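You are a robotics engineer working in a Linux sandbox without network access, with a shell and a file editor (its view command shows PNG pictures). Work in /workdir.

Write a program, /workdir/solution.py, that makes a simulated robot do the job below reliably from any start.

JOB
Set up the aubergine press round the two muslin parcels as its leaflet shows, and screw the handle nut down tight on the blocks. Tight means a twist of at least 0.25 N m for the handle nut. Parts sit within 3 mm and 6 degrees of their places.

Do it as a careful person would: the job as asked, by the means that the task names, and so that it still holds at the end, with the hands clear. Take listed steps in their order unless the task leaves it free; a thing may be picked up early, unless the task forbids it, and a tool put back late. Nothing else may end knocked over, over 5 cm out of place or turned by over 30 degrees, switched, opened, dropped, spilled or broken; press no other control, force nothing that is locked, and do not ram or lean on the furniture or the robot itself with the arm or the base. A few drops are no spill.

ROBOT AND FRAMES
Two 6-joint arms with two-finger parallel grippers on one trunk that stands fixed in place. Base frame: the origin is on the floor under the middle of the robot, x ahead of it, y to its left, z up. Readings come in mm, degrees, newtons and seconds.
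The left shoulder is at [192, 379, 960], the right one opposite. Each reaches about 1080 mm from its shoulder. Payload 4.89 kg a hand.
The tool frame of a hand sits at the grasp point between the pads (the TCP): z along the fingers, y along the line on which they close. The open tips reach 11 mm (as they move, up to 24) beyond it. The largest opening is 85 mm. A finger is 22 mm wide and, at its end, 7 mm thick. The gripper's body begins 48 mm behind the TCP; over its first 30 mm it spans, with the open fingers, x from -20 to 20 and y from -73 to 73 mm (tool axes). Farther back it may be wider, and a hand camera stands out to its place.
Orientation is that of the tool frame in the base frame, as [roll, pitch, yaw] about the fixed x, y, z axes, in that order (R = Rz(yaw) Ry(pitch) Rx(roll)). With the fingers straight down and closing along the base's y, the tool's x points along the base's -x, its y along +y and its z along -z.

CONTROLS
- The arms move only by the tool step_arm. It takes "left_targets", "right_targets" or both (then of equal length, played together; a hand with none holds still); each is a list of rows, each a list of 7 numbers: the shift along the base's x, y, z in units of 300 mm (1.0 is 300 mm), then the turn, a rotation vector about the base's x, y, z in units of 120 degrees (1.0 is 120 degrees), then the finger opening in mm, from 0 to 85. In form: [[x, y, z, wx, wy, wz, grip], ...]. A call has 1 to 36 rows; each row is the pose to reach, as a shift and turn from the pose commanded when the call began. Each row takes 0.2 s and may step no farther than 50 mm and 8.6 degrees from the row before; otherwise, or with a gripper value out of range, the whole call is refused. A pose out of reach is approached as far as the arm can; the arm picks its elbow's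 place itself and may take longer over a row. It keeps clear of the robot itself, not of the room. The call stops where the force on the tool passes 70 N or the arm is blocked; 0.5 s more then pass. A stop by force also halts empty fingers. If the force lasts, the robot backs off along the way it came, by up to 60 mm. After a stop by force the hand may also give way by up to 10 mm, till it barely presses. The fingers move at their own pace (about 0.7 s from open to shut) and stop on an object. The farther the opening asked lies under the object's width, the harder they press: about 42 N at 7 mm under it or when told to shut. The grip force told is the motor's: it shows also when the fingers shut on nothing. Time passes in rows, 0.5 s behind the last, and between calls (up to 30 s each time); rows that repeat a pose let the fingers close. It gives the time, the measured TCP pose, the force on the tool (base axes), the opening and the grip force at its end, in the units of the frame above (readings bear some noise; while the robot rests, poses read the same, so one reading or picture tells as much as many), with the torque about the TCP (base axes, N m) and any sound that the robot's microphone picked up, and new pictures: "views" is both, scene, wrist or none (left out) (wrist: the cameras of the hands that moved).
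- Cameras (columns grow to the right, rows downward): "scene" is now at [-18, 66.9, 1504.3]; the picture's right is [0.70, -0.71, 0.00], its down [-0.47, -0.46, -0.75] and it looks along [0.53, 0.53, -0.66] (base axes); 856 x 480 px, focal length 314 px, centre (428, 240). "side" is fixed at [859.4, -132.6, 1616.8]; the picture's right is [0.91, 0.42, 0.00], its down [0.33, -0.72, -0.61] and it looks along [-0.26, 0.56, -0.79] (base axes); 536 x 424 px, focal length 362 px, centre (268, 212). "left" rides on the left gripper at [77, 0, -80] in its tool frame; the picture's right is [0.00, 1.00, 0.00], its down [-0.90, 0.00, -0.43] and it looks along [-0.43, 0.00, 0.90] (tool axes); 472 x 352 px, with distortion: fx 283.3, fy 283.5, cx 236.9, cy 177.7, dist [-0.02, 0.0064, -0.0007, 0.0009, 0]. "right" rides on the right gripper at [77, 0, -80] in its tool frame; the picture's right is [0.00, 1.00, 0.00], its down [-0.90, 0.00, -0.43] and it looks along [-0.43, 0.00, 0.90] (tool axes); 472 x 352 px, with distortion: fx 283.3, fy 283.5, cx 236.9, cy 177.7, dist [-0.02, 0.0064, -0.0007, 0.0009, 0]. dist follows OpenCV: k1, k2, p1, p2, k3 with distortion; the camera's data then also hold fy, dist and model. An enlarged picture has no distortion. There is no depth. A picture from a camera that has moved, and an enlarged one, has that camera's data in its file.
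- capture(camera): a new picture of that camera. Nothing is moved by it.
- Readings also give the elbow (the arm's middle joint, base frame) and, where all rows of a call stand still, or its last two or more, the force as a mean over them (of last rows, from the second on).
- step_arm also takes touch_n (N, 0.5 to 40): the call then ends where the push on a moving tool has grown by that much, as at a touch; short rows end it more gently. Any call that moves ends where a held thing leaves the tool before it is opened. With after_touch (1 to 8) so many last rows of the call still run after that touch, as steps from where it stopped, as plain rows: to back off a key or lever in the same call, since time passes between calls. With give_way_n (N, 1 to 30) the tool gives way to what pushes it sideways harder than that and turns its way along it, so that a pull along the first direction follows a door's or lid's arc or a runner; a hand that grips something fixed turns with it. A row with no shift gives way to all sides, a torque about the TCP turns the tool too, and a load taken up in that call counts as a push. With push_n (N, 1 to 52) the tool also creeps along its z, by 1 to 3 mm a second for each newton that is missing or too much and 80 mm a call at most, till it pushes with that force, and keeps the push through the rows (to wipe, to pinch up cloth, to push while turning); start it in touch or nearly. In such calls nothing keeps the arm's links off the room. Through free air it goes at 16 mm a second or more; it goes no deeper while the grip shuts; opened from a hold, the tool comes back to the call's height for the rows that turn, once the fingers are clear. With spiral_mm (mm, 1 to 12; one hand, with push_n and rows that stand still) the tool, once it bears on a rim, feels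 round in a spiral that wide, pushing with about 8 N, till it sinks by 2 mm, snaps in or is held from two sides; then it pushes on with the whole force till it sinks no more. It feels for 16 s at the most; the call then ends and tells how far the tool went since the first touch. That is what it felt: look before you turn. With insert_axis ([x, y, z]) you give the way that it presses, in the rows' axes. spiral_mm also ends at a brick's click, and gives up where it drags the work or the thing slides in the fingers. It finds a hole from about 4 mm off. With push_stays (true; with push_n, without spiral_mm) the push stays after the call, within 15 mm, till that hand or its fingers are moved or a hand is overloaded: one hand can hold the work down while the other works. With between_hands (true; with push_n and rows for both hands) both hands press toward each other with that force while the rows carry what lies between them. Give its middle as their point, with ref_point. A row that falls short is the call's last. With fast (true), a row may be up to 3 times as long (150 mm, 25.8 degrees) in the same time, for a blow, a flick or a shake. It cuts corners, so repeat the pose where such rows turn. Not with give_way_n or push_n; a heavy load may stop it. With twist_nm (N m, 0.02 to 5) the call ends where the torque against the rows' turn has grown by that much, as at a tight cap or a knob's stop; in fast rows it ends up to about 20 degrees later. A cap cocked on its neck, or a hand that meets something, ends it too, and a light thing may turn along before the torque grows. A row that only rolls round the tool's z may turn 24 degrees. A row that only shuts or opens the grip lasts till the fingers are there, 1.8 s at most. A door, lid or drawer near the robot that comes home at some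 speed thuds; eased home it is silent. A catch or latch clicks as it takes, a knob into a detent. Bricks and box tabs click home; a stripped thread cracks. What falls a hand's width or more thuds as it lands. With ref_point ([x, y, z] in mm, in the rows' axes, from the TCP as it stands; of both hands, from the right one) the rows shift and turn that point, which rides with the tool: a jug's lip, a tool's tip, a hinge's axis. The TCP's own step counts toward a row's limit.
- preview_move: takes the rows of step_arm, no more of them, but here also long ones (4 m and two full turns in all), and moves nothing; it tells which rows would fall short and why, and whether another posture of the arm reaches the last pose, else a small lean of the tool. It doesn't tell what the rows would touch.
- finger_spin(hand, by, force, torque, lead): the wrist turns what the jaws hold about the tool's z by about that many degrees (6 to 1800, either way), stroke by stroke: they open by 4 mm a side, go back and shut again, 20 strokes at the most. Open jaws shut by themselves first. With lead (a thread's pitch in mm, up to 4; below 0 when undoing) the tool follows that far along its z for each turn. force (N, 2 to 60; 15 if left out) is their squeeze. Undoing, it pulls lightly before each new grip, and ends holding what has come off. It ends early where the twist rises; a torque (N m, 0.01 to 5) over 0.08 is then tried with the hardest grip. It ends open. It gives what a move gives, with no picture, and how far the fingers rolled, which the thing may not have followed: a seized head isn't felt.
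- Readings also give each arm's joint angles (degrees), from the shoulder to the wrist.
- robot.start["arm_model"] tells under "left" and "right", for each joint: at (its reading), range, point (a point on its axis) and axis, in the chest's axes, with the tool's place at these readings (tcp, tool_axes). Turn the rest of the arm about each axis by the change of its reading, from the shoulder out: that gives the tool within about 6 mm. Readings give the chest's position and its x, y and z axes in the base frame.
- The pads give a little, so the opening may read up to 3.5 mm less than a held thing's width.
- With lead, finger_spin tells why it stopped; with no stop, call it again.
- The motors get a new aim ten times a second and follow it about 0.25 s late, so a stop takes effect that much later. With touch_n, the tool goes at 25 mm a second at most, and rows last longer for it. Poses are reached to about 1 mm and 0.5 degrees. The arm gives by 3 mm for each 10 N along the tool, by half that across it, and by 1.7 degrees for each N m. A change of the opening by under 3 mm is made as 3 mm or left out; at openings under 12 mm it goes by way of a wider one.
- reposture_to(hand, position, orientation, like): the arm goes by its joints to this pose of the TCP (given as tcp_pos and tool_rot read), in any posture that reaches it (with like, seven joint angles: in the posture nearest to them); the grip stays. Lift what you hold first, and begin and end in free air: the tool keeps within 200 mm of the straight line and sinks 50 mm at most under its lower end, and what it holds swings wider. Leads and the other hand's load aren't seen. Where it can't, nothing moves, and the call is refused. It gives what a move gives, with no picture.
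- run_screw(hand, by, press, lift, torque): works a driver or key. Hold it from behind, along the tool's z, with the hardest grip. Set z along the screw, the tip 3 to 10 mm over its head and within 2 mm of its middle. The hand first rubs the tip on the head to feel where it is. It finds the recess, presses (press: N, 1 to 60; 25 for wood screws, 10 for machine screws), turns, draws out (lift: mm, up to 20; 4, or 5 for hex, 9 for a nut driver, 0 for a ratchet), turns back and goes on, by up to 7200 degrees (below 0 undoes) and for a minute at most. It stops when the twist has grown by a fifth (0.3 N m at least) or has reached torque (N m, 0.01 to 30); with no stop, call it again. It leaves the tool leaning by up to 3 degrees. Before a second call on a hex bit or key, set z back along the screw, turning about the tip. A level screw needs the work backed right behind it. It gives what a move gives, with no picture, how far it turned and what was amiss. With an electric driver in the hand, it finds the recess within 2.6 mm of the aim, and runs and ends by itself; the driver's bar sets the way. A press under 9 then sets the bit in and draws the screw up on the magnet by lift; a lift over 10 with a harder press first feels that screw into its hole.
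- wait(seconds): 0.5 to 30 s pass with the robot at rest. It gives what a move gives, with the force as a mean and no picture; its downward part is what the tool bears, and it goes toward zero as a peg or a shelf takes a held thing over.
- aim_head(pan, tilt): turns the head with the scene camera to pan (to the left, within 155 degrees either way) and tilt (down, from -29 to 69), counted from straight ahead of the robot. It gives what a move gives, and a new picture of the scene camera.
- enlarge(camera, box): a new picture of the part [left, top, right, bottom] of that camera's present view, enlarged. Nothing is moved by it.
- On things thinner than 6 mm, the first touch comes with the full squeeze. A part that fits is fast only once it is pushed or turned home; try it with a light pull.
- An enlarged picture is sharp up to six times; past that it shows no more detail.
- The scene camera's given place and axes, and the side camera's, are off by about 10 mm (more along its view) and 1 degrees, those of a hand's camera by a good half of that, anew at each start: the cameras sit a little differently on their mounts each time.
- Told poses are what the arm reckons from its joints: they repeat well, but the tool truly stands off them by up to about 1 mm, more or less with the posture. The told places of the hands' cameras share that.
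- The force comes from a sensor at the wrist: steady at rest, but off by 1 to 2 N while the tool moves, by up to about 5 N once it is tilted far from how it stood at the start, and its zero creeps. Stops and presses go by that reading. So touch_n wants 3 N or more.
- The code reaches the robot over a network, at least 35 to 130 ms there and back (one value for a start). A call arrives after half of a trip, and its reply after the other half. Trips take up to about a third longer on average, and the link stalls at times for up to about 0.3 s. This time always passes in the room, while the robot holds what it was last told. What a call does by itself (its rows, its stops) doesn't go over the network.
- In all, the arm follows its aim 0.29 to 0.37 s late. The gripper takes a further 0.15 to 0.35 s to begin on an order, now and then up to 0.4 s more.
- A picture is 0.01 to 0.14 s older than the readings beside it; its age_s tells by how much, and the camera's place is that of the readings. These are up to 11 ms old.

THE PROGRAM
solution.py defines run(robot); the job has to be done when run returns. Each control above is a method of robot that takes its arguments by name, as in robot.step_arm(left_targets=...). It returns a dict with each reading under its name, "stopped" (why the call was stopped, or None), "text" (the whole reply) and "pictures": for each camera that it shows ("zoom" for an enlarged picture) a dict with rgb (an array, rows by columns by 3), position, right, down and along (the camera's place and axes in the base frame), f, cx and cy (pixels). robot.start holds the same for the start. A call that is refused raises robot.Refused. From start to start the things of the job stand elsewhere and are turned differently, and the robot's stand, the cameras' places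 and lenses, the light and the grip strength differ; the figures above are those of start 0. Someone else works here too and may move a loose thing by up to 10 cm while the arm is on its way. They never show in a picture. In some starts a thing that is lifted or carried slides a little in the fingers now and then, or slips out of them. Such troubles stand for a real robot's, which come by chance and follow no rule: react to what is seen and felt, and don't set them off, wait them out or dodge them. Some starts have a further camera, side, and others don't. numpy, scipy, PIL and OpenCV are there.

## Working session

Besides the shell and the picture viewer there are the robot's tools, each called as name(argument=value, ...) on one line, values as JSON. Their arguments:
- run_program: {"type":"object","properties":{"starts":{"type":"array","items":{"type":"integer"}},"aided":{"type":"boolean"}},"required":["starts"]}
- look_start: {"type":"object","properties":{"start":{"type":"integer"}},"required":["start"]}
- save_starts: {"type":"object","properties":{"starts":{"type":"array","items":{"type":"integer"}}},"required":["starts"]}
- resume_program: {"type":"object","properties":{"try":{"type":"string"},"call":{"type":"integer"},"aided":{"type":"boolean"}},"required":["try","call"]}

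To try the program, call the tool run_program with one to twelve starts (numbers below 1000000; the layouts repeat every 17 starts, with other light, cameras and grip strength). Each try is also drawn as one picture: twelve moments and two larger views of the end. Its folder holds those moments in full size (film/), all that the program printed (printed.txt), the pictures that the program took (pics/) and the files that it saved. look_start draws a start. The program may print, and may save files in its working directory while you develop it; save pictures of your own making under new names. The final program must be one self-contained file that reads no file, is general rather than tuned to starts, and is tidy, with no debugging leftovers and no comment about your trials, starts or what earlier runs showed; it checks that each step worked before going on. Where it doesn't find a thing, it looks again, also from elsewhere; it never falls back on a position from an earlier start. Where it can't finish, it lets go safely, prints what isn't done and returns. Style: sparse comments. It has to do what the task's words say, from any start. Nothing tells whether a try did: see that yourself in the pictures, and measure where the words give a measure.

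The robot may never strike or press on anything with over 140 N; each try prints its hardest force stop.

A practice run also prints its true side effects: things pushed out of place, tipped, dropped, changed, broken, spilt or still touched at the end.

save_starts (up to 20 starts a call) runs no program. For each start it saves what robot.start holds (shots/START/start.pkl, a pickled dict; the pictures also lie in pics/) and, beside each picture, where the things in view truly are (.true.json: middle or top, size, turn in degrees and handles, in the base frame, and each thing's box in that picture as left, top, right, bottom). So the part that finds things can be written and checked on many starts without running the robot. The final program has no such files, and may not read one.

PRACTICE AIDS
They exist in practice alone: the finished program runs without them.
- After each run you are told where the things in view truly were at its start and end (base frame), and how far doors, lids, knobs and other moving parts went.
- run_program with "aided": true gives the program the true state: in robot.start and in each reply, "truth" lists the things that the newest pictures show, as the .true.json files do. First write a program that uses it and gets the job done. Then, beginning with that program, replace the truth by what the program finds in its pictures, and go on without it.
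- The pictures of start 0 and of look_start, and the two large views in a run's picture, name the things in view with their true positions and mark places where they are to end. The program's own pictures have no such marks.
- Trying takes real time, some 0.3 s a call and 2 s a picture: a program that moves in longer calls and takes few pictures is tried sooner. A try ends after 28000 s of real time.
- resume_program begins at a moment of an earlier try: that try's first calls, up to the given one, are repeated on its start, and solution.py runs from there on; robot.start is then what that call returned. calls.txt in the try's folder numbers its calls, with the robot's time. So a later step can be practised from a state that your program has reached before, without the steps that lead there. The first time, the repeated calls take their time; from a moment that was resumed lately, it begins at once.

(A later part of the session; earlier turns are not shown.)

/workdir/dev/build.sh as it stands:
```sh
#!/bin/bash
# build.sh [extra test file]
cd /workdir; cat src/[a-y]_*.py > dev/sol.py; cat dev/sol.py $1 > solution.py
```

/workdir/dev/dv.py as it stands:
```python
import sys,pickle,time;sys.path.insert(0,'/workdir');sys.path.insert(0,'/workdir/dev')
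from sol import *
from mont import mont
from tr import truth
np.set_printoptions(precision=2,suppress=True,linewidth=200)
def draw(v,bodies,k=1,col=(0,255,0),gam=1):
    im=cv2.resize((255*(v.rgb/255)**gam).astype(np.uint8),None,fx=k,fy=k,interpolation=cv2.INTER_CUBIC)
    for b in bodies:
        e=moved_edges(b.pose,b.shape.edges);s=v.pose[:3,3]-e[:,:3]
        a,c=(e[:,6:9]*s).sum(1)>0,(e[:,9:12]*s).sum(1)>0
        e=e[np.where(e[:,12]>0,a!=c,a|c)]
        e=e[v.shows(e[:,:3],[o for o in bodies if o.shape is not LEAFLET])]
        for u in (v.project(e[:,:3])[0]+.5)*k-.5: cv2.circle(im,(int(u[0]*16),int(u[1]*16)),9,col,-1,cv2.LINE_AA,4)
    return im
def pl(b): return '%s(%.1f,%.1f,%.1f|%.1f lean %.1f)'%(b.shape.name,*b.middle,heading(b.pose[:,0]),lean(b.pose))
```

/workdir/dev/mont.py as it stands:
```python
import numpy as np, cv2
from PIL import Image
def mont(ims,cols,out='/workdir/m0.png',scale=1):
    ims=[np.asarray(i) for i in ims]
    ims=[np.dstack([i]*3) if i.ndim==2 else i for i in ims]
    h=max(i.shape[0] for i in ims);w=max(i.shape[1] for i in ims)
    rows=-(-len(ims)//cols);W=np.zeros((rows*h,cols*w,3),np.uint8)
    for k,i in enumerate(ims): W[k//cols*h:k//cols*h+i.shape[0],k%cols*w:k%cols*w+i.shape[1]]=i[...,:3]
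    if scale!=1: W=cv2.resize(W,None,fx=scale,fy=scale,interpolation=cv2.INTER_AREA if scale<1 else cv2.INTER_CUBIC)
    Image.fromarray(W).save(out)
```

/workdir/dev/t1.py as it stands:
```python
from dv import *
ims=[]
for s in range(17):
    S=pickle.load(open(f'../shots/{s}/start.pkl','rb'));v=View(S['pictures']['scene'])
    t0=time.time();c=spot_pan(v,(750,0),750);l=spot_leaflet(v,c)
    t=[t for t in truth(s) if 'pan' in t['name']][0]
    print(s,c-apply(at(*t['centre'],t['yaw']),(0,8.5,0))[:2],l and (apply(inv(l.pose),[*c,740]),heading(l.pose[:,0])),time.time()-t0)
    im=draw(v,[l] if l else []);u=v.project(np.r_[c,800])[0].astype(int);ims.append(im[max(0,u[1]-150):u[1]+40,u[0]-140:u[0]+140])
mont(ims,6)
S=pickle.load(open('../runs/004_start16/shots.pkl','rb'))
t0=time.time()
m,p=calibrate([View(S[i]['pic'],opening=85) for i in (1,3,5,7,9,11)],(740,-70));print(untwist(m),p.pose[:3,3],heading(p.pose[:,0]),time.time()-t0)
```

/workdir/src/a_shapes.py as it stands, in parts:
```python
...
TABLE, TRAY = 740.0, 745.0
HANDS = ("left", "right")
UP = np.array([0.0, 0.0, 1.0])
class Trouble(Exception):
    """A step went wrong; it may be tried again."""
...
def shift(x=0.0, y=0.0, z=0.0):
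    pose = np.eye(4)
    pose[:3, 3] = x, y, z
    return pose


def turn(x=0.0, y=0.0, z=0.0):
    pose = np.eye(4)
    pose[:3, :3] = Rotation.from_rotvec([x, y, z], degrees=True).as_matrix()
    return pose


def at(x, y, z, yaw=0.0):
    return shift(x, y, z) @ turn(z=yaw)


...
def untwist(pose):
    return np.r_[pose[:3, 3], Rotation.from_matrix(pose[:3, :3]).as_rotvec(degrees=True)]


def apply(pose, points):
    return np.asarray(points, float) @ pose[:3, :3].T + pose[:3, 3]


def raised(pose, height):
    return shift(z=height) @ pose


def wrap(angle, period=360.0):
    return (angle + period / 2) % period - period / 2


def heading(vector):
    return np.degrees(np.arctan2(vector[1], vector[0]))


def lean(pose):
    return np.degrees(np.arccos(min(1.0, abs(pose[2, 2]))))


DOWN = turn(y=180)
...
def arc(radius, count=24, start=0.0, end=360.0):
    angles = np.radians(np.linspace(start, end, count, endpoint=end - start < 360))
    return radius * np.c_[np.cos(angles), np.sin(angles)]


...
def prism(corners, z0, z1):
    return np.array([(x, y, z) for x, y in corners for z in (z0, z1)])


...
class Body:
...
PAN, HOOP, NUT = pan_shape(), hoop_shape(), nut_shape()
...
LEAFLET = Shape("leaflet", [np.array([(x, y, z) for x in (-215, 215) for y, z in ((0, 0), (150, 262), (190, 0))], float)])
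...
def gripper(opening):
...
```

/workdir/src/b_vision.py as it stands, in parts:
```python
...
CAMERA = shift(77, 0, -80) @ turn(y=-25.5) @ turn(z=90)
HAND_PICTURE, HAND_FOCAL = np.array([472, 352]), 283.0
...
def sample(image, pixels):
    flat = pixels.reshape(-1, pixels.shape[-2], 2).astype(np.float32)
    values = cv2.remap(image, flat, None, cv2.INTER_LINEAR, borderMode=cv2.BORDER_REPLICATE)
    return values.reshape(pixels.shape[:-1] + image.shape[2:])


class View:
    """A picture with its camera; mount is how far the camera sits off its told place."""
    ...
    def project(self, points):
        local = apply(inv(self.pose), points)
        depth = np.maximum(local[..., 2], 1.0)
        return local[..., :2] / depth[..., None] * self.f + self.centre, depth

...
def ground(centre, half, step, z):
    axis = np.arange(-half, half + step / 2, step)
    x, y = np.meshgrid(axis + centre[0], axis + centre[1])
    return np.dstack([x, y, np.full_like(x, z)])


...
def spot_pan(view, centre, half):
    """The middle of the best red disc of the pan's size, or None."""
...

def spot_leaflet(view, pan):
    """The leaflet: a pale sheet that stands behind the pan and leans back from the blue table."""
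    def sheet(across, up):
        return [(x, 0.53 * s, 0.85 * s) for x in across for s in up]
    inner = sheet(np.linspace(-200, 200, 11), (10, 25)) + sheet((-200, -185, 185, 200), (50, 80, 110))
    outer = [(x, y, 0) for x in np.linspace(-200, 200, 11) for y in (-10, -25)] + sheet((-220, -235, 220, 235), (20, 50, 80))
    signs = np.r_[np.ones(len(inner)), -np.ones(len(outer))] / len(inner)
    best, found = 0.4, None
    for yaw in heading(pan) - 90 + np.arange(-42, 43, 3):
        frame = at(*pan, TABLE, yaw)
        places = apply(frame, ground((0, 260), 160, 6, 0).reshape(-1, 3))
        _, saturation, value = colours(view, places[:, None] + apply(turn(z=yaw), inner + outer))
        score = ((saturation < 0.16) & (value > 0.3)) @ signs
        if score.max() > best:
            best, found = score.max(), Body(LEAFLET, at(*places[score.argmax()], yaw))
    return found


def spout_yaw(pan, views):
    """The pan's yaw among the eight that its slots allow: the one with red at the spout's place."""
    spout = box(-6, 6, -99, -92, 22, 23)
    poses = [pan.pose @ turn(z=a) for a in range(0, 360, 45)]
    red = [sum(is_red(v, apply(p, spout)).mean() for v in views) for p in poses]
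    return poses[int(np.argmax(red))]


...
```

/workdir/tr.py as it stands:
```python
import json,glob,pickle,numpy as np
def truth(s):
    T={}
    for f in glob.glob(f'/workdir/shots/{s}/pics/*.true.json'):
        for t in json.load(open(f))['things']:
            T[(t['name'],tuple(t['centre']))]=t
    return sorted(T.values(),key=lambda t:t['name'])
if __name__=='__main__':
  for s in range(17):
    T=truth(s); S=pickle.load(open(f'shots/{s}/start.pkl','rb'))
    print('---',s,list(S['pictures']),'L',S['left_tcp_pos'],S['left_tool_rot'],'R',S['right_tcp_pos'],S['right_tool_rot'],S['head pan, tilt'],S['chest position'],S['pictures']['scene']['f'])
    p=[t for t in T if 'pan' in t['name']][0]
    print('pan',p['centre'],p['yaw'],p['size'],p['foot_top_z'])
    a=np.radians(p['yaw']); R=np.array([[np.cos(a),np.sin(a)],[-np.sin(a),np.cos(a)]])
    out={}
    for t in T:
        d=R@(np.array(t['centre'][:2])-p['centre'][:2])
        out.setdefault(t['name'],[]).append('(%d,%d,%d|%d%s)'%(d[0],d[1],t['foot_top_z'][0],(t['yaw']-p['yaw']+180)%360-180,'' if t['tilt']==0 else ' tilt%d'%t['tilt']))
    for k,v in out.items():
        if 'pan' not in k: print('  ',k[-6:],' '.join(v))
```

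View /workdir/m0.png

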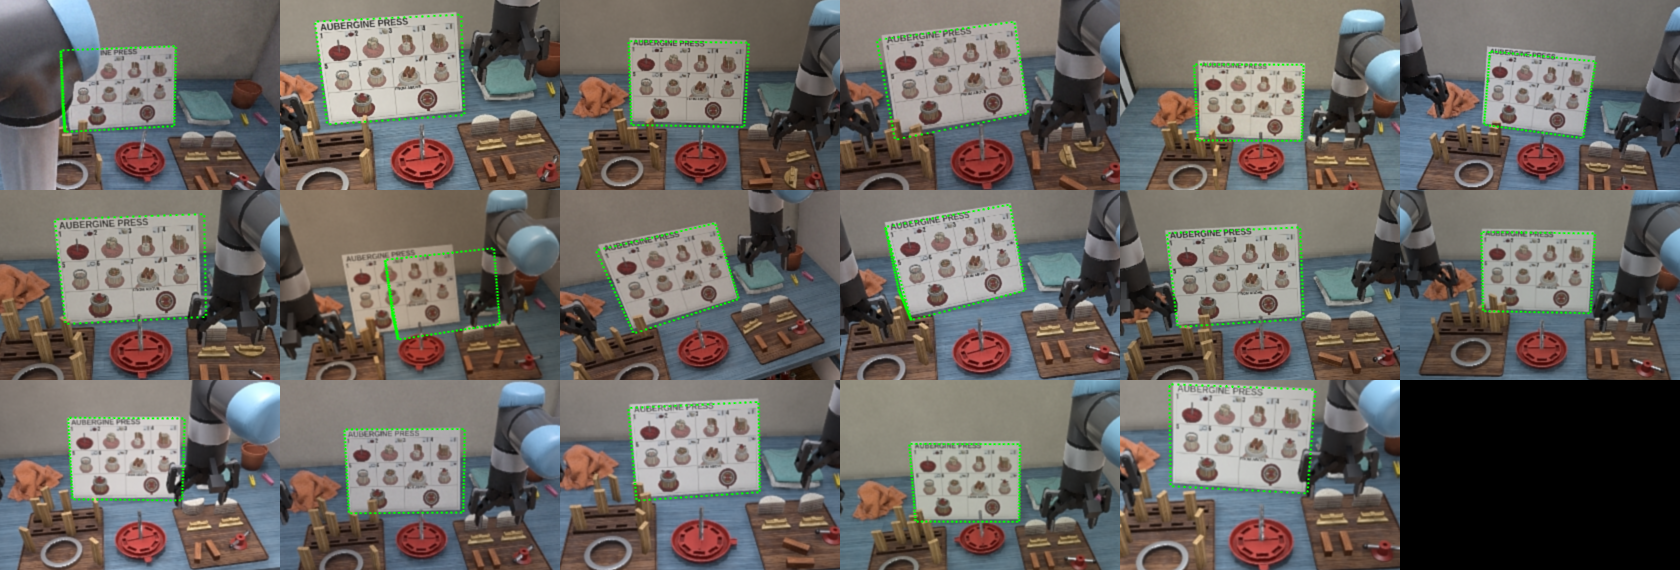

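```bash
cd /workdir/src && python3 - <<'E'
s=open('b_vision.py').read()
a=s.index('def spot_leaflet');b=s.index('def spout_yaw')
s=s[:a]+'''def spot_leaflet(view, pan):
    """The leaflet: a sheet, paler than what lies round it, that leans back behind the pan."""
    def rim(margin):
        points = [(x, -margin) for x in np.linspace(-195, 195, 14)]
        points += [(side * (210 + margin), s) for side in (-1, 1) for s in np.linspace(20, 280, 7)]
        return [(x, 0.5 * s, 0.866 * s) for x, s in points]
    best, found = 0.45, None
    for yaw in heading(pan) - 90 + np.arange(-42, 43, 2):
        places = apply(at(*pan, TABLE, yaw), ground((0, 260), 180, 5, 0).reshape(-1, 3))
        inner, outer = (sample(view.rgb[..., 0], view.project(places[:, None] + apply(turn(z=yaw), rim(m)))[0])
                        for m in (-8, 8))
        score = np.tanh(4 * np.log((inner + 5) / (outer + 5))).mean(1)
        if score.max() > best:
            best, found = score.max(), Body(LEAFLET, at(*places[score.argmax()], yaw))
    return found


'''+s[b:]
open('b_vision.py','w').write(s)
E
cat > d_arm.py <<'E'


# ---------------------------------------------------------------- arms

UPPER_ARM, FOREARM, WRIST_SIDE, WRIST_LINK, HAND_LENGTH = 425.0, 392.0, 134.0, 100.0, 242.0
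Posture = namedtuple("Posture", "swing bend roll wrist forearm")


def spin_and_tilt(pose):
    """Splits a tool's orientation into a spin about the vertical and a tilt from it."""
    axis = np.cross(-UP, pose[:3, 2])
    tilt = axis / max(norm(axis), 1e-9) * np.degrees(np.arctan2(norm(axis), -pose[2, 2]))
    return heading((turn(*-tilt) @ pose @ DOWN)[:, 0]), tilt


def steps_between(a, b, length, angle):
    step = untwist(inv(a) @ b)
    return max(1, int(np.ceil(max(norm(step[:3]) / length, norm(step[3:]) / angle))))


class Arm:
    def __init__(self, robot, name):
        self.robot, self.name = robot, name
        self.side = 1 if name == "left" else -1
        self.shoulder = np.add(robot.start["chest position"], robot.start["arm_model"][name]["point"][0])
        self.mount, self.calibrated = np.eye(4), False
        self.read(robot.start)
        self.opening = min(85.0, self.width)

    def read(self, reply):
        self.pose = shift(*reply[self.name + "_tcp_pos"])
        self.pose[:3, :3] = Rotation.from_euler("xyz", reply[self.name + "_tool_rot"], degrees=True).as_matrix()
        self.force = np.array(reply[self.name + "_force"])
        self.torque = np.array(reply[self.name + "_torque"])
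        self.width = reply[self.name + "_gripper_width"]
        self.squeeze = reply[self.name + "_gripper_force"]
        self.stopped = reply["stopped"]

    def posture(self, pose, bend=20.0):
        """The elbow-up posture for a tool pose, or None if it is out of reach."""
        along = pose[:3, 2]
        wrist = pose[:3, 3] - HAND_LENGTH * along
        out = wrist - self.shoulder
        if norm(out[:2]) < 330:
            return None
        swing = np.radians(heading(out)) + self.side * np.arcsin(WRIST_SIDE / norm(out[:2]))
        ahead, beside = np.array([np.cos(swing), np.sin(swing), 0]), np.array([-np.sin(swing), np.cos(swing), 0])
        link = np.cross(along, beside)
        link /= norm(link)
        span = np.hypot((out - WRIST_LINK * link) @ ahead, (out - WRIST_LINK * link)[2])
        cosine = (span ** 2 - UPPER_ARM ** 2 - FOREARM ** 2) / (2 * UPPER_ARM * FOREARM)
        roll = np.degrees(np.arctan2(np.cross(pose[:3, 0], link) @ along, -link @ pose[:3, 0]))
        if not -0.85 < cosine < np.cos(np.radians(bend)) or abs(roll) > 185 - bend:
            return None
        joint = wrist - WRIST_LINK * link
        return Posture(np.degrees(swing), np.degrees(np.arccos(cosine)), roll,
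                       wrist, joint + self.side * 127 * beside)

    def between(self, a, b, length=45.0, angle=8.0):
        """Poses from a to b, turning the way that the wrist's range allows."""
        (spin_a, tilt_a), (spin_b, tilt_b) = spin_and_tilt(a), spin_and_tilt(b)
        spin = wrap(spin_b - spin_a)
        ends = [self.posture(pose, 5.0) for pose in (a, b)]
        if all(ends):
            rough = ends[1].swing - ends[1].roll - ends[0].swing + ends[0].roll
            spin = rough + wrap(spin - rough)
        count = max(1, int(np.ceil(max(norm(b[:3, 3] - a[:3, 3]) / length,
                                       np.hypot(spin, norm(tilt_b - tilt_a)) / angle))))
        return [shift(*(a[:3, 3] + t * (b - a)[:3, 3])) @ turn(*(tilt_a + t * (tilt_b - tilt_a)))
                @ turn(z=spin_a + t * spin) @ DOWN for t in np.arange(1, count + 1) / count]

    def play(self, poses, opening=None, **options):
        """Runs through the poses, a row each, until the end or a stop."""
        self.opening = self.opening if opening is None else float(np.clip(opening, 0, 85))
        poses = list(poses)
        while poses:
            rows = []
            for pose in poses[:36]:
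                rotation = Rotation.from_matrix(pose[:3, :3] @ self.pose[:3, :3].T).as_rotvec(degrees=True)
                if rows and norm(rotation) > 170:
                    break
                rows.append([*(pose - self.pose)[:3, 3] / 300, *rotation / 120, self.opening])
            del poses[:len(rows)]
            self.read(self.robot.step_arm(**{self.name + "_targets": rows}, **options))
            if self.stopped:
                return False
        return True

    def move(self, *targets, opening=None, length=45.0, rest=1, **options):
        poses = [self.pose]
        for target in targets:
            poses += self.between(poses[-1], target, length)
        return self.play(poses[1:] + poses[-1:] * rest, opening, **options)

    def grip(self, opening):
        self.play([self.pose] * 3, opening)

    def look(self, points=None):
        """A view from the hand's camera, enlarged to fit the points."""
        if points is None:
            picture = self.robot.capture(camera=self.name)["pictures"][self.name]
        else:
            local = apply(inv(self.pose @ CAMERA @ self.mount), points)
            pixels = local[:, :2] / np.maximum(local[:, 2:], 1) * HAND_FOCAL + HAND_PICTURE / 2
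            low, high = np.clip(pixels.min(0) - 12, 0, HAND_PICTURE), np.clip(pixels.max(0) + 12, 0, HAND_PICTURE)
            half = HAND_PICTURE / 2 * np.clip(((high - low) / HAND_PICTURE).max(), 0.22, 0.98)
            middle = np.clip((low + high) / 2, half, HAND_PICTURE - half)
            picture = self.robot.enlarge(camera=self.name, box=np.r_[middle - half, middle + half].tolist())["pictures"]["zoom"]
        view = View(picture, self.mount, self.width)
        self.pose = view.tool
        return view

    def clearance(self, pose, obstacles, opening=None, limit=30.0):
        """The free space round the hand and the wrist; negative where they would hit or fall short."""
        posture = self.posture(pose, 12.0)
        if posture is None:
            return -100.0
        hand = Body(gripper(round(self.opening if opening is None else opening)), pose)
        joints = np.array([posture.wrist, posture.forearm, (posture.wrist + posture.forearm) / 2])
        gaps = [limit, apply(pose, hand.shape.corners)[:, 2].min() - TABLE, joints[:, 2].min() - 70 - TABLE]
        for body in obstacles:
            gaps += [hand.gap(body, limit), body.distance(joints).min() - 70]
        return min(gaps)

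    def viewpoints(self, target, distance, obstacles, aim=(0, 0)):
        """All free tool poses that have the target at that distance, aim degrees off the picture's middle."""
        poses = []
        for yaw, pitch in product(range(0, 360, 20), (-40, -25, -10, 5, 20, 35)):
            attitude = turn(z=yaw) @ turn(y=pitch) @ DOWN
            sight = apply(attitude @ CAMERA @ turn(*aim), (0, 0, distance))
            pose = shift(*(target - sight)) @ attitude
            if pose[2, 3] > TABLE + 190 and self.posture(pose, 28.0) and self.clearance(pose, obstacles, 85) >= 30:
                poses.append(pose)
        return poses

    def route(self, target, obstacles, load=None):
        """Waypoints of a free way to the target: up, across and down. load is a body in the tool's frame."""
        def room(pose):
            gap = self.clearance(pose, obstacles, limit=16.0)
            if load is not None:
                gap = min([gap] + [Body(load.shape, pose @ load.pose).gap(b, 16.0) for b in obstacles])
            return gap
        needed = min(15.0, room(self.pose) - 1, room(target) - 1)
        top = max(self.pose[2, 3], target[2, 3])
        for height, pull in product((None, top, top + 40, top + 90, top + 160), (0.0, 0.08, 0.2)):
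            ways = [] if height is None else [raised(p, height - p[2, 3]) for p in (self.pose, target)]
            ends = ways or [self.pose, target]
            if pull:
                across = self.between(*ends, length=20.0, angle=4.0)
                inward = [across[len(across) * k // 4] for k in (1, 2, 3)]
                ways[1:1] = [shift(*pull * (self.shoulder - p[:3, 3])[:2]) @ p for p in inward]
            stops = [self.pose, *ways, target]
            if all(room(p) >= needed for a, b in zip(stops, stops[1:]) for p in self.between(a, b, 18.0, 8.0)):
                return stops[1:]
        raise Trouble(f"the {self.name} arm has no free way")

    def travel(self, target, obstacles, load=None, opening=None):
        self.move(*self.route(target, obstacles, load), opening=opening, rest=2)
        if self.stopped or norm((self.pose - target)[:3, 3]) > 6:
            raise Trouble(f"the {self.name} arm didn't arrive ({self.stopped})")
E
cat > f_job.py <<'E'


# ---------------------------------------------------------------- the job

class Job:
    def __init__(self, robot):
        self.robot = robot
        self.arms = [Arm(robot, name) for name in HANDS]
        self.pan = self.leaflet = None
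        self.loose, self.built = [], []

    def bodies(self, *without):
        return [b for b in (self.pan, self.leaflet, *self.loose, *self.built) if b is not None and b not in without]

    def park(self, arm):
        """Draws an arm back toward its shoulder, on its own side of the pan."""
        bearing = np.clip(heading(self.pan.middle - arm.shoulder) + 32 * arm.side, -25, 25)
        place = shift(*arm.shoulder[:2]) @ turn(z=bearing) @ shift(470, 0, 1080)
        if norm((place - arm.pose)[:3, 3]) > 30:
            arm.travel(place @ DOWN, self.bodies())

    def employ(self, arm):
        for other in self.arms:
            if other is not arm:
                self.park(other)

    def find_press(self):
        view = View(self.robot.start["pictures"]["scene"])
        centre = spot_pan(view, (750, 0), 750)
        self.pan = Body(PAN, at(*centre, TABLE))
        self.leaflet = spot_leaflet(view, centre)

    def calibrate(self, arm):
        self.employ(arm)
        plan = [(230, (0, 0)), (330, (10, 22)), (330, (10, -22)), (240, (0, 0)), (380, (-14, 0)), (300, (14, 0))]
        poses = []
        for distance, aim in plan:
            options = arm.viewpoints(self.pan.pose[:3, 3] + 25 * UP, distance, self.bodies(), aim)
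            options = [p for p in options if (p @ CAMERA)[2, 2] < -0.72]
            if options:
                poses.append(max(options, key=lambda p: -0.01 * lean(p) + min(
                    [2.0] + [norm(p[:3, :3] - q[:3, :3]) for q in poses])))
        if len(poses) < 5:
            return False
        views = []
        for pose in sorted(poses, key=lambda p: arm.posture(p).roll):
            arm.travel(pose, self.bodies(), opening=85)
            views.append(arm.look(apply(self.pan.pose, prism(arc(115), 0, 30))))
            if len(views) == 1:
                centre = spot_pan(views[0], self.pan.pose[:2, 3], 200)
                self.move_press(at(*centre, TABLE, heading(self.pan.pose[:, 0])))
        result = calibrate(views, self.pan.pose[:2, 3])
        if result is not None:
            arm.mount, arm.calibrated = result[0], True
            self.move_press(result[1].pose)
        return arm.calibrated

    def move_press(self, pose):
        if not any(arm.calibrated for arm in self.arms):
            self.leaflet.pose = shift(*(pose - self.pan.pose)[:3, 3]) @ self.leaflet.pose
        self.pan.pose = pose
E
cat > ../dev/rec.py <<'E'


class Rec:
    """Dev wrapper: records pictures."""
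    def __init__(s,r): s.r=r; s.start=r.start; s.pics=[]; s.tag=''; s.last=r.start; s.n=0
    def __getattr__(s,k):
        f=getattr(s.r,k)
        def g(**kw):
            s.n+=1
            o=f(**kw)
            if 'left_tcp_pos' in o: s.last=o
            if k in('capture','enlarge'):
                c=kw['camera']; s.pics.append(dict(pic=list(o['pictures'].values())[0],cam=c,tag=s.tag,n=s.n,truth=o.get('truth'),w=s.last.get(c+'_gripper_width')))
            return o
        return g
    def save(s,**extra):
        import pickle; pickle.dump(dict(pics=s.pics,**extra),open('rec.pkl','wb'))
np.set_printoptions(precision=2,suppress=True,linewidth=200)
def pl(b): return '%s(%.1f,%.1f,%.1f|%.1f lean %.1f)'%(b.shape.name,*b.middle,heading(b.pose[:,0]),lean(b.pose))
E
cat > ../dev/x1.py <<'E'
def run(robot):
    import time;t0=time.time()
    R=Rec(robot); J=Job(R)
    try:
        J.find_press()
        for arm in J.arms:
            R.tag='cal'
            ok=J.calibrate(arm); print(arm.name,ok,untwist(arm.mount),J.pan.pose[:2,3],heading(J.pan.pose[:,0]),R.last['time'],time.time()-t0)
            if not ok: continue
            frame=at(*J.pan.pose[:2,3],TABLE,heading(J.leaflet.pose[:,0]))
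            for side in ((-1,1) if arm.name=='left' and J.pan.pose[1,3]>250 else (-arm.side,)):
                R.tag='survey%d'%side
                for cam in ((170,-130),(370,-60),(270,110)):
                    tgt=apply(frame,(side*265,45 if side<0 else 10,50)); eye=apply(frame,(side*cam[0],cam[1],0))
                    o=arm.viewpoints(tgt,420,J.bodies(),(8,0))
                    p=min(o,key=lambda p:norm((p@CAMERA)[:2,3]-eye[:2])+.4*abs(arm.posture(p).roll-arm.posture(arm.pose,5).roll))
                    arm.travel(p,J.bodies()); arm.look()
    finally:
        R.save(mounts={a.name:a.mount for a in J.arms},pan=J.pan.pose,leaflet=J.leaflet.pose)
        print(time.time()-t0)
E
cd ../dev; ./build.sh "dev/rec.py dev/x1.py"; python3 t1.py | sed -n '1p;8p'
```

```text
0 [-32.35  11.39] (array([  -0., -210.,    0.]), np.float64(-37.72109627343719)) 0.8589112758636475
7 [41.69 -2.23] (array([  10., -165.,    0.]), np.float64(-84.87690628664375)) 0.6025369167327881
```

run_program(starts=[7,0])

```text
start 7: the program ran to its end; ended at 6 s after 2 calls; force stops 0; side effects: none; picture: runs/006_start7/film.png
truly, at the start (base frame, mm): red press pan middle [829.0, -71.0, 813.0], turned -102.0 degrees; basket stave middle [885.0, 270.0, 795.0], turned 174.0 degrees; basket stave middle [883.0, 239.0, 795.0], turned -176.0 degrees; basket stave middle [887.0, 122.0, 795.0], turned 116.0 degrees; basket stave middle [724.0, 81.0, 795.0], turned -172.0 degrees; basket stave middle [951.0, 102.0, 795.0], turned -93.0 degrees; basket stave middle [1029.0, 231.0, 746.0], turned 58.0 degrees; basket stave middle [848.0, 76.0, 795.0], turned 176.0 degrees; basket stave middle [880.0, 177.0, 795.0], turned -113.0 degrees; steel hoop middle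 [762.0, 229.0, 754.0], turned -111.0 degrees; muslin parcel middle [885.0, -273.0, 771.0], turned -82.0 degrees; half board middle [826.0, -284.0, 758.0], turned -92.0 degrees; pressing block middle [733.0, -224.0, 757.0], turned -91.0 degrees; muslin parcel middle [892.0, -402.0, 771.0], turned -92.0 degrees; half board middle [823.0, -400.0, 758.0], turned -92.0 degrees; pressing block middle [744.0, -337.0, 757.0], turned 58.0 degrees
truly, at the end (base frame, mm): red press pan middle [829.0, -71.0, 813.0], turned -102.0 degrees; basket stave middle [885.0, 270.0, 795.0], turned 174.0 degrees; basket stave middle [883.0, 239.0, 795.0], turned -176.0 degrees; basket stave middle [887.0, 122.0, 795.0], turned 116.0 degrees; basket stave middle [724.0, 81.0, 795.0], turned -172.0 degrees; basket stave middle [951.0, 102.0, 795.0], turned -93.0 degrees; basket stave middle [1029.0, 231.0, 746.0], turned 58.0 degrees; basket stave middle [848.0, 76.0, 795.0], turned 176.0 degrees; basket stave middle [880.0, 177.0, 795.0], turned -113.0 degrees; steel hoop middle [762.0, 229.0, 754.0], turned -111.0 degrees; muslin parcel middle [885.0, -273.0, 771.0], turned -82.0 degrees; half board middle [826.0, -284.0, 758.0], turned -92.0 degrees; pressing block middle [733.0, -224.0, 757.0], turned -91.0 degrees; muslin parcel middle [892.0, -402.0, 771.0], turned -92.0 degrees; half board middle [823.0, -400.0, 758.0], turned -92.0 degrees; pressing block middle [744.0, -337.0, 757.0], turned 58.0 degrees
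left False [0. 0. 0. 0. 0. 0.] [879. -75.] 0.0 3.4 3.139817953109741
right False [0. 0. 0. 0. 0. 0.] [879. -75.] 0.0 5.9 5.036141395568848
5.036682367324829

start 0: the program ran to its end; ended at 6 s after 2 calls; force stops 0; side effects: none; picture: runs/006_start0/film.png
truly, at the start (base frame, mm): red press pan middle [696.0, 438.0, 813.0], turned -39.0 degrees; basket stave middle [398.0, 667.0, 795.0], turned 91.0 degrees; basket stave middle [563.0, 682.0, 795.0], turned 152.0 degrees; basket stave middle [547.0, 644.0, 795.0], turned -41.0 degrees; basket stave middle [541.0, 496.0, 795.0], turned -124.0 degrees; basket stave middle [573.0, 823.0, 790.0], turned -137.0 degrees; basket stave middle [504.0, 728.0, 795.0], turned 27.0 degrees; basket stave middle [626.0, 773.0, 790.0], turned -141.0 degrees; basket stave middle [639.0, 657.0, 795.0], turned -41.0 degrees; steel hoop middle [477.0, 570.0, 754.0], turned -125.0 degrees; muslin parcel middle [907.0, 367.0, 771.0], turned -43.0 degrees; half board middle [860.0, 316.0, 758.0], turned -43.0 degrees; pressing block middle [741.0, 234.0, 757.0], turned 141.0 degrees; muslin parcel middle [992.0, 287.0, 771.0], turned -43.0 degrees; half board middle [945.0, 237.0, 758.0], turned -43.0 degrees; pressing block middle [804.0, 230.0, 757.0], turned -43.0 degrees
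truly, at the end (base frame, mm): red press pan middle [696.0, 438.0, 813.0], turned -39.0 degrees; basket stave middle [398.0, 667.0, 795.0], turned 91.0 degrees; basket stave middle [563.0, 682.0, 795.0], turned 152.0 degrees; basket stave middle [547.0, 644.0, 795.0], turned -41.0 degrees; basket stave middle [541.0, 496.0, 795.0], turned -124.0 degrees; basket stave middle [573.0, 823.0, 790.0], turned -137.0 degrees; basket stave middle [504.0, 728.0, 795.0], turned 27.0 degrees; basket stave middle [626.0, 773.0, 790.0], turned -141.0 degrees; basket stave middle [639.0, 657.0, 795.0], turned -41.0 degrees; steel hoop middle [477.0, 570.0, 754.0], turned -125.0 degrees; muslin parcel middle [907.0, 367.0, 771.0], turned -43.0 degrees; half board middle [860.0, 316.0, 758.0], turned -43.0 degrees; pressing block middle [741.0, 234.0, 757.0], turned 141.0 degrees; muslin parcel middle [992.0, 287.0, 771.0], turned -43.0 degrees; half board middle [945.0, 237.0, 758.0], turned -43.0 degrees; pressing block middle [804.0, 230.0, 757.0], turned -43.0 degrees
left False [0. 0. 0. 0. 0. 0.] [669. 456.] 0.0 3.4 3.3881871700286865
right False [0. 0. 0. 0. 0. 0.] [669. 456.] 0.0 5.8 5.258912563323975
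5.259446382522583
```

```bash
cd /workdir/src && python3 - <<'E'
s=open('d_arm.py').read()
s=s.replace("if pose[2, 3] > TABLE + 190 and self.posture(pose, 28.0) and self.clearance(pose, obstacles, 85) >= 30:","""high = apply(pose, gripper(85).corners)[:, 2].min() > TABLE + 135
            if high and self.posture(pose, 28.0) and self.clearance(pose, obstacles, 85) >= 25:""")
open('d_arm.py','w').write(s)
s=open('f_job.py').read()
s=s.replace("(230, (0, 0)), (330, (10, 22)), (330, (10, -22)), (240, (0, 0)), (380, (-14, 0)), (300, (14, 0))","(250, (0, 0)), (330, (10, 22)), (330, (10, -22)), (250, (0, 0)), (380, (-14, 0)), (300, (14, 0))")
open('f_job.py','w').write(s)
E
cd ../dev; ./build.sh "dev/rec.py dev/x1.py"; cat > t2.py <<'E'
from dv import *
class F:
    def __init__(s,k): s.start=pickle.load(open(f'/workdir/shots/{k}/start.pkl','rb'))
for k in (0,7,10,15):
    J=Job(F(k));J.find_press()
    for arm in J.arms:
        p=arm.posture(arm.pose);ja=J.robot.start[arm.name+'_joint angles'];print(k,arm.name,np.array(p[:3]),ja[0],ja[3],ja[6],end=' ')
        t=time.time();print([len([p for p in arm.viewpoints(J.pan.pose[:3,3]+25*UP,d,J.bodies(),a) if (p@CAMERA)[2,2]<-.72]) for d,a in [(250, (0, 0)), (330, (10, 22)), (330, (10, -22)), (380, (-14, 0)), (300, (14, 0))]],time.time()-t)
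E
python3 t2.py
```

```text
0 left [ 72.6  106.82  72.6 ] -72.6 106.8 -72.6 [63, 60, 59, 61, 61] 0.16749238967895508
0 right [36.57 90.05 36.77] 36.5 90.1 36.7 [0, 4, 3, 3, 2] 0.048131465911865234
7 left [-12.43  97.29 -12.33] 12.4 97.3 12.3 [10, 16, 18, 10, 8] 0.07204627990722656
7 right [ 4.5 94.5  4.5] 4.5 94.5 4.5 [23, 25, 24, 20, 23] 0.08336257934570312
10 left [-12.67  84.97 -12.67] 12.6 85.0 12.6 [15, 20, 19, 15, 9] 0.07076501846313477
10 right [-8.86 85.77 -8.86] -8.8 85.7 -8.9 [43, 32, 30, 35, 34] 0.10581803321838379
15 left [ 7.35 85.92  7.35] -7.4 86.0 -7.4 [14, 21, 22, 17, 12] 0.07527518272399902
15 right [  6.68 101.73   6.68] 6.7 101.7 6.7 [27, 26, 25, 19, 24] 0.08933782577514648
```

run_program(starts=[7,0])

```text
start 7: the program ran to its end; ended at 59 s after 32 calls; force stops 0; side effects: none; picture: runs/007_start7/film.png
truly, at the start (base frame, mm): red press pan middle [829.0, -71.0, 813.0], turned -102.0 degrees; basket stave middle [885.0, 270.0, 795.0], turned 174.0 degrees; basket stave middle [883.0, 239.0, 795.0], turned -176.0 degrees; basket stave middle [887.0, 122.0, 795.0], turned 116.0 degrees; basket stave middle [724.0, 81.0, 795.0], turned -172.0 degrees; basket stave middle [951.0, 102.0, 795.0], turned -93.0 degrees; basket stave middle [1029.0, 231.0, 746.0], turned 58.0 degrees; basket stave middle [848.0, 76.0, 795.0], turned 176.0 degrees; basket stave middle [880.0, 177.0, 795.0], turned -113.0 degrees; steel hoop middle [762.0, 229.0, 754.0], turned -111.0 degrees; muslin parcel middle [885.0, -273.0, 771.0], turned -82.0 degrees; half board middle [826.0, -284.0, 758.0], turned -92.0 degrees; pressing block middle [733.0, -224.0, 757.0], turned -91.0 degrees; muslin parcel middle [892.0, -402.0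, 771.0], turned -92.0 degrees; half board middle [823.0, -400.0, 758.0], turned -92.0 degrees; pressing block middle [744.0, -337.0, 757.0], turned 58.0 degrees
truly, at the end (base frame, mm): red press pan middle [829.0, -71.0, 813.0], turned -102.0 degrees; basket stave middle [885.0, 270.0, 795.0], turned 174.0 degrees; basket stave middle [883.0, 239.0, 795.0], turned -176.0 degrees; basket stave middle [887.0, 122.0, 795.0], turned 116.0 degrees; basket stave middle [724.0, 81.0, 795.0], turned -172.0 degrees; basket stave middle [951.0, 102.0, 795.0], turned -93.0 degrees; basket stave middle [1029.0, 231.0, 746.0], turned 58.0 degrees; basket stave middle [848.0, 76.0, 795.0], turned 176.0 degrees; basket stave middle [880.0, 177.0, 795.0], turned -113.0 degrees; steel hoop middle [762.0, 229.0, 754.0], turned -111.0 degrees; muslin parcel middle [885.0, -273.0, 771.0], turned -82.0 degrees; half board middle [826.0, -284.0, 758.0], turned -92.0 degrees; pressing block middle [733.0, -224.0, 757.0], turned -91.0 degrees; muslin parcel middle [892.0, -402.0, 771.0], turned -92.0 degrees; half board middle [823.0, -400.0, 758.0], turned -92.0 degrees; pressing block middle [744.0, -337.0, 757.0], turned 58.0 degrees
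left False [0. 0. 0. 0. 0. 0.] [842.5 -68. ] 0.0 22.7 20.612146139144897
right True [-4.19  1.71 -0.65  0.35 -0.47  0.05] [837.02 -72.91] -102.24568992361941 48.5 41.86693596839905
50.2016863822937

start 0: the program ran to its end; ended at 54 s after 27 calls; force stops 0; side effects: none; picture: runs/007_start0/film.png
truly, at the start (base frame, mm): red press pan middle [696.0, 438.0, 813.0], turned -39.0 degrees; basket stave middle [398.0, 667.0, 795.0], turned 91.0 degrees; basket stave middle [563.0, 682.0, 795.0], turned 152.0 degrees; basket stave middle [547.0, 644.0, 795.0], turned -41.0 degrees; basket stave middle [541.0, 496.0, 795.0], turned -124.0 degrees; basket stave middle [573.0, 823.0, 790.0], turned -137.0 degrees; basket stave middle [504.0, 728.0, 795.0], turned 27.0 degrees; basket stave middle [626.0, 773.0, 790.0], turned -141.0 degrees; basket stave middle [639.0, 657.0, 795.0], turned -41.0 degrees; steel hoop middle [477.0, 570.0, 754.0], turned -125.0 degrees; muslin parcel middle [907.0, 367.0, 771.0], turned -43.0 degrees; half board middle [860.0, 316.0, 758.0], turned -43.0 degrees; pressing block middle [741.0, 234.0, 757.0], turned 141.0 degrees; muslin parcel middle [992.0, 287.0, 771.0], turned -43.0 degrees; half board middle [945.0, 237.0, 758.0], turned -43.0 degrees; pressing block middle [804.0, 230.0, 757.0], turned -43.0 degrees
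truly, at the end (base frame, mm): red press pan middle [696.0, 438.0, 813.0], turned -39.0 degrees; basket stave middle [398.0, 667.0, 795.0], turned 91.0 degrees; basket stave middle [563.0, 682.0, 795.0], turned 152.0 degrees; basket stave middle [547.0, 644.0, 795.0], turned -41.0 degrees; basket stave middle [541.0, 496.0, 795.0], turned -124.0 degrees; basket stave middle [573.0, 823.0, 790.0], turned -137.0 degrees; basket stave middle [504.0, 728.0, 795.0], turned 27.0 degrees; basket stave middle [626.0, 773.0, 790.0], turned -141.0 degrees; basket stave middle [639.0, 657.0, 795.0], turned -41.0 degrees; steel hoop middle [477.0, 570.0, 754.0], turned -125.0 degrees; muslin parcel middle [907.0, 367.0, 771.0], turned -43.0 degrees; half board middle [860.0, 316.0, 758.0], turned -43.0 degrees; pressing block middle [741.0, 234.0, 757.0], turned 141.0 degrees; muslin parcel middle [992.0, 287.0, 771.0], turned -43.0 degrees; half board middle [945.0, 237.0, 758.0], turned -43.0 degrees; pressing block middle [804.0, 230.0, 757.0], turned -43.0 degrees
left True [-3.48  6.85 -4.19  0.28  0.26  0.14] [701.33 443.24] -39.15724697859916 23.2 21.484827518463135
right False [0. 0. 0. 0. 0. 0.] [701.33 443.24] -39.15724697859916 54.1 46.99451303482056
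46.9970281124115
```

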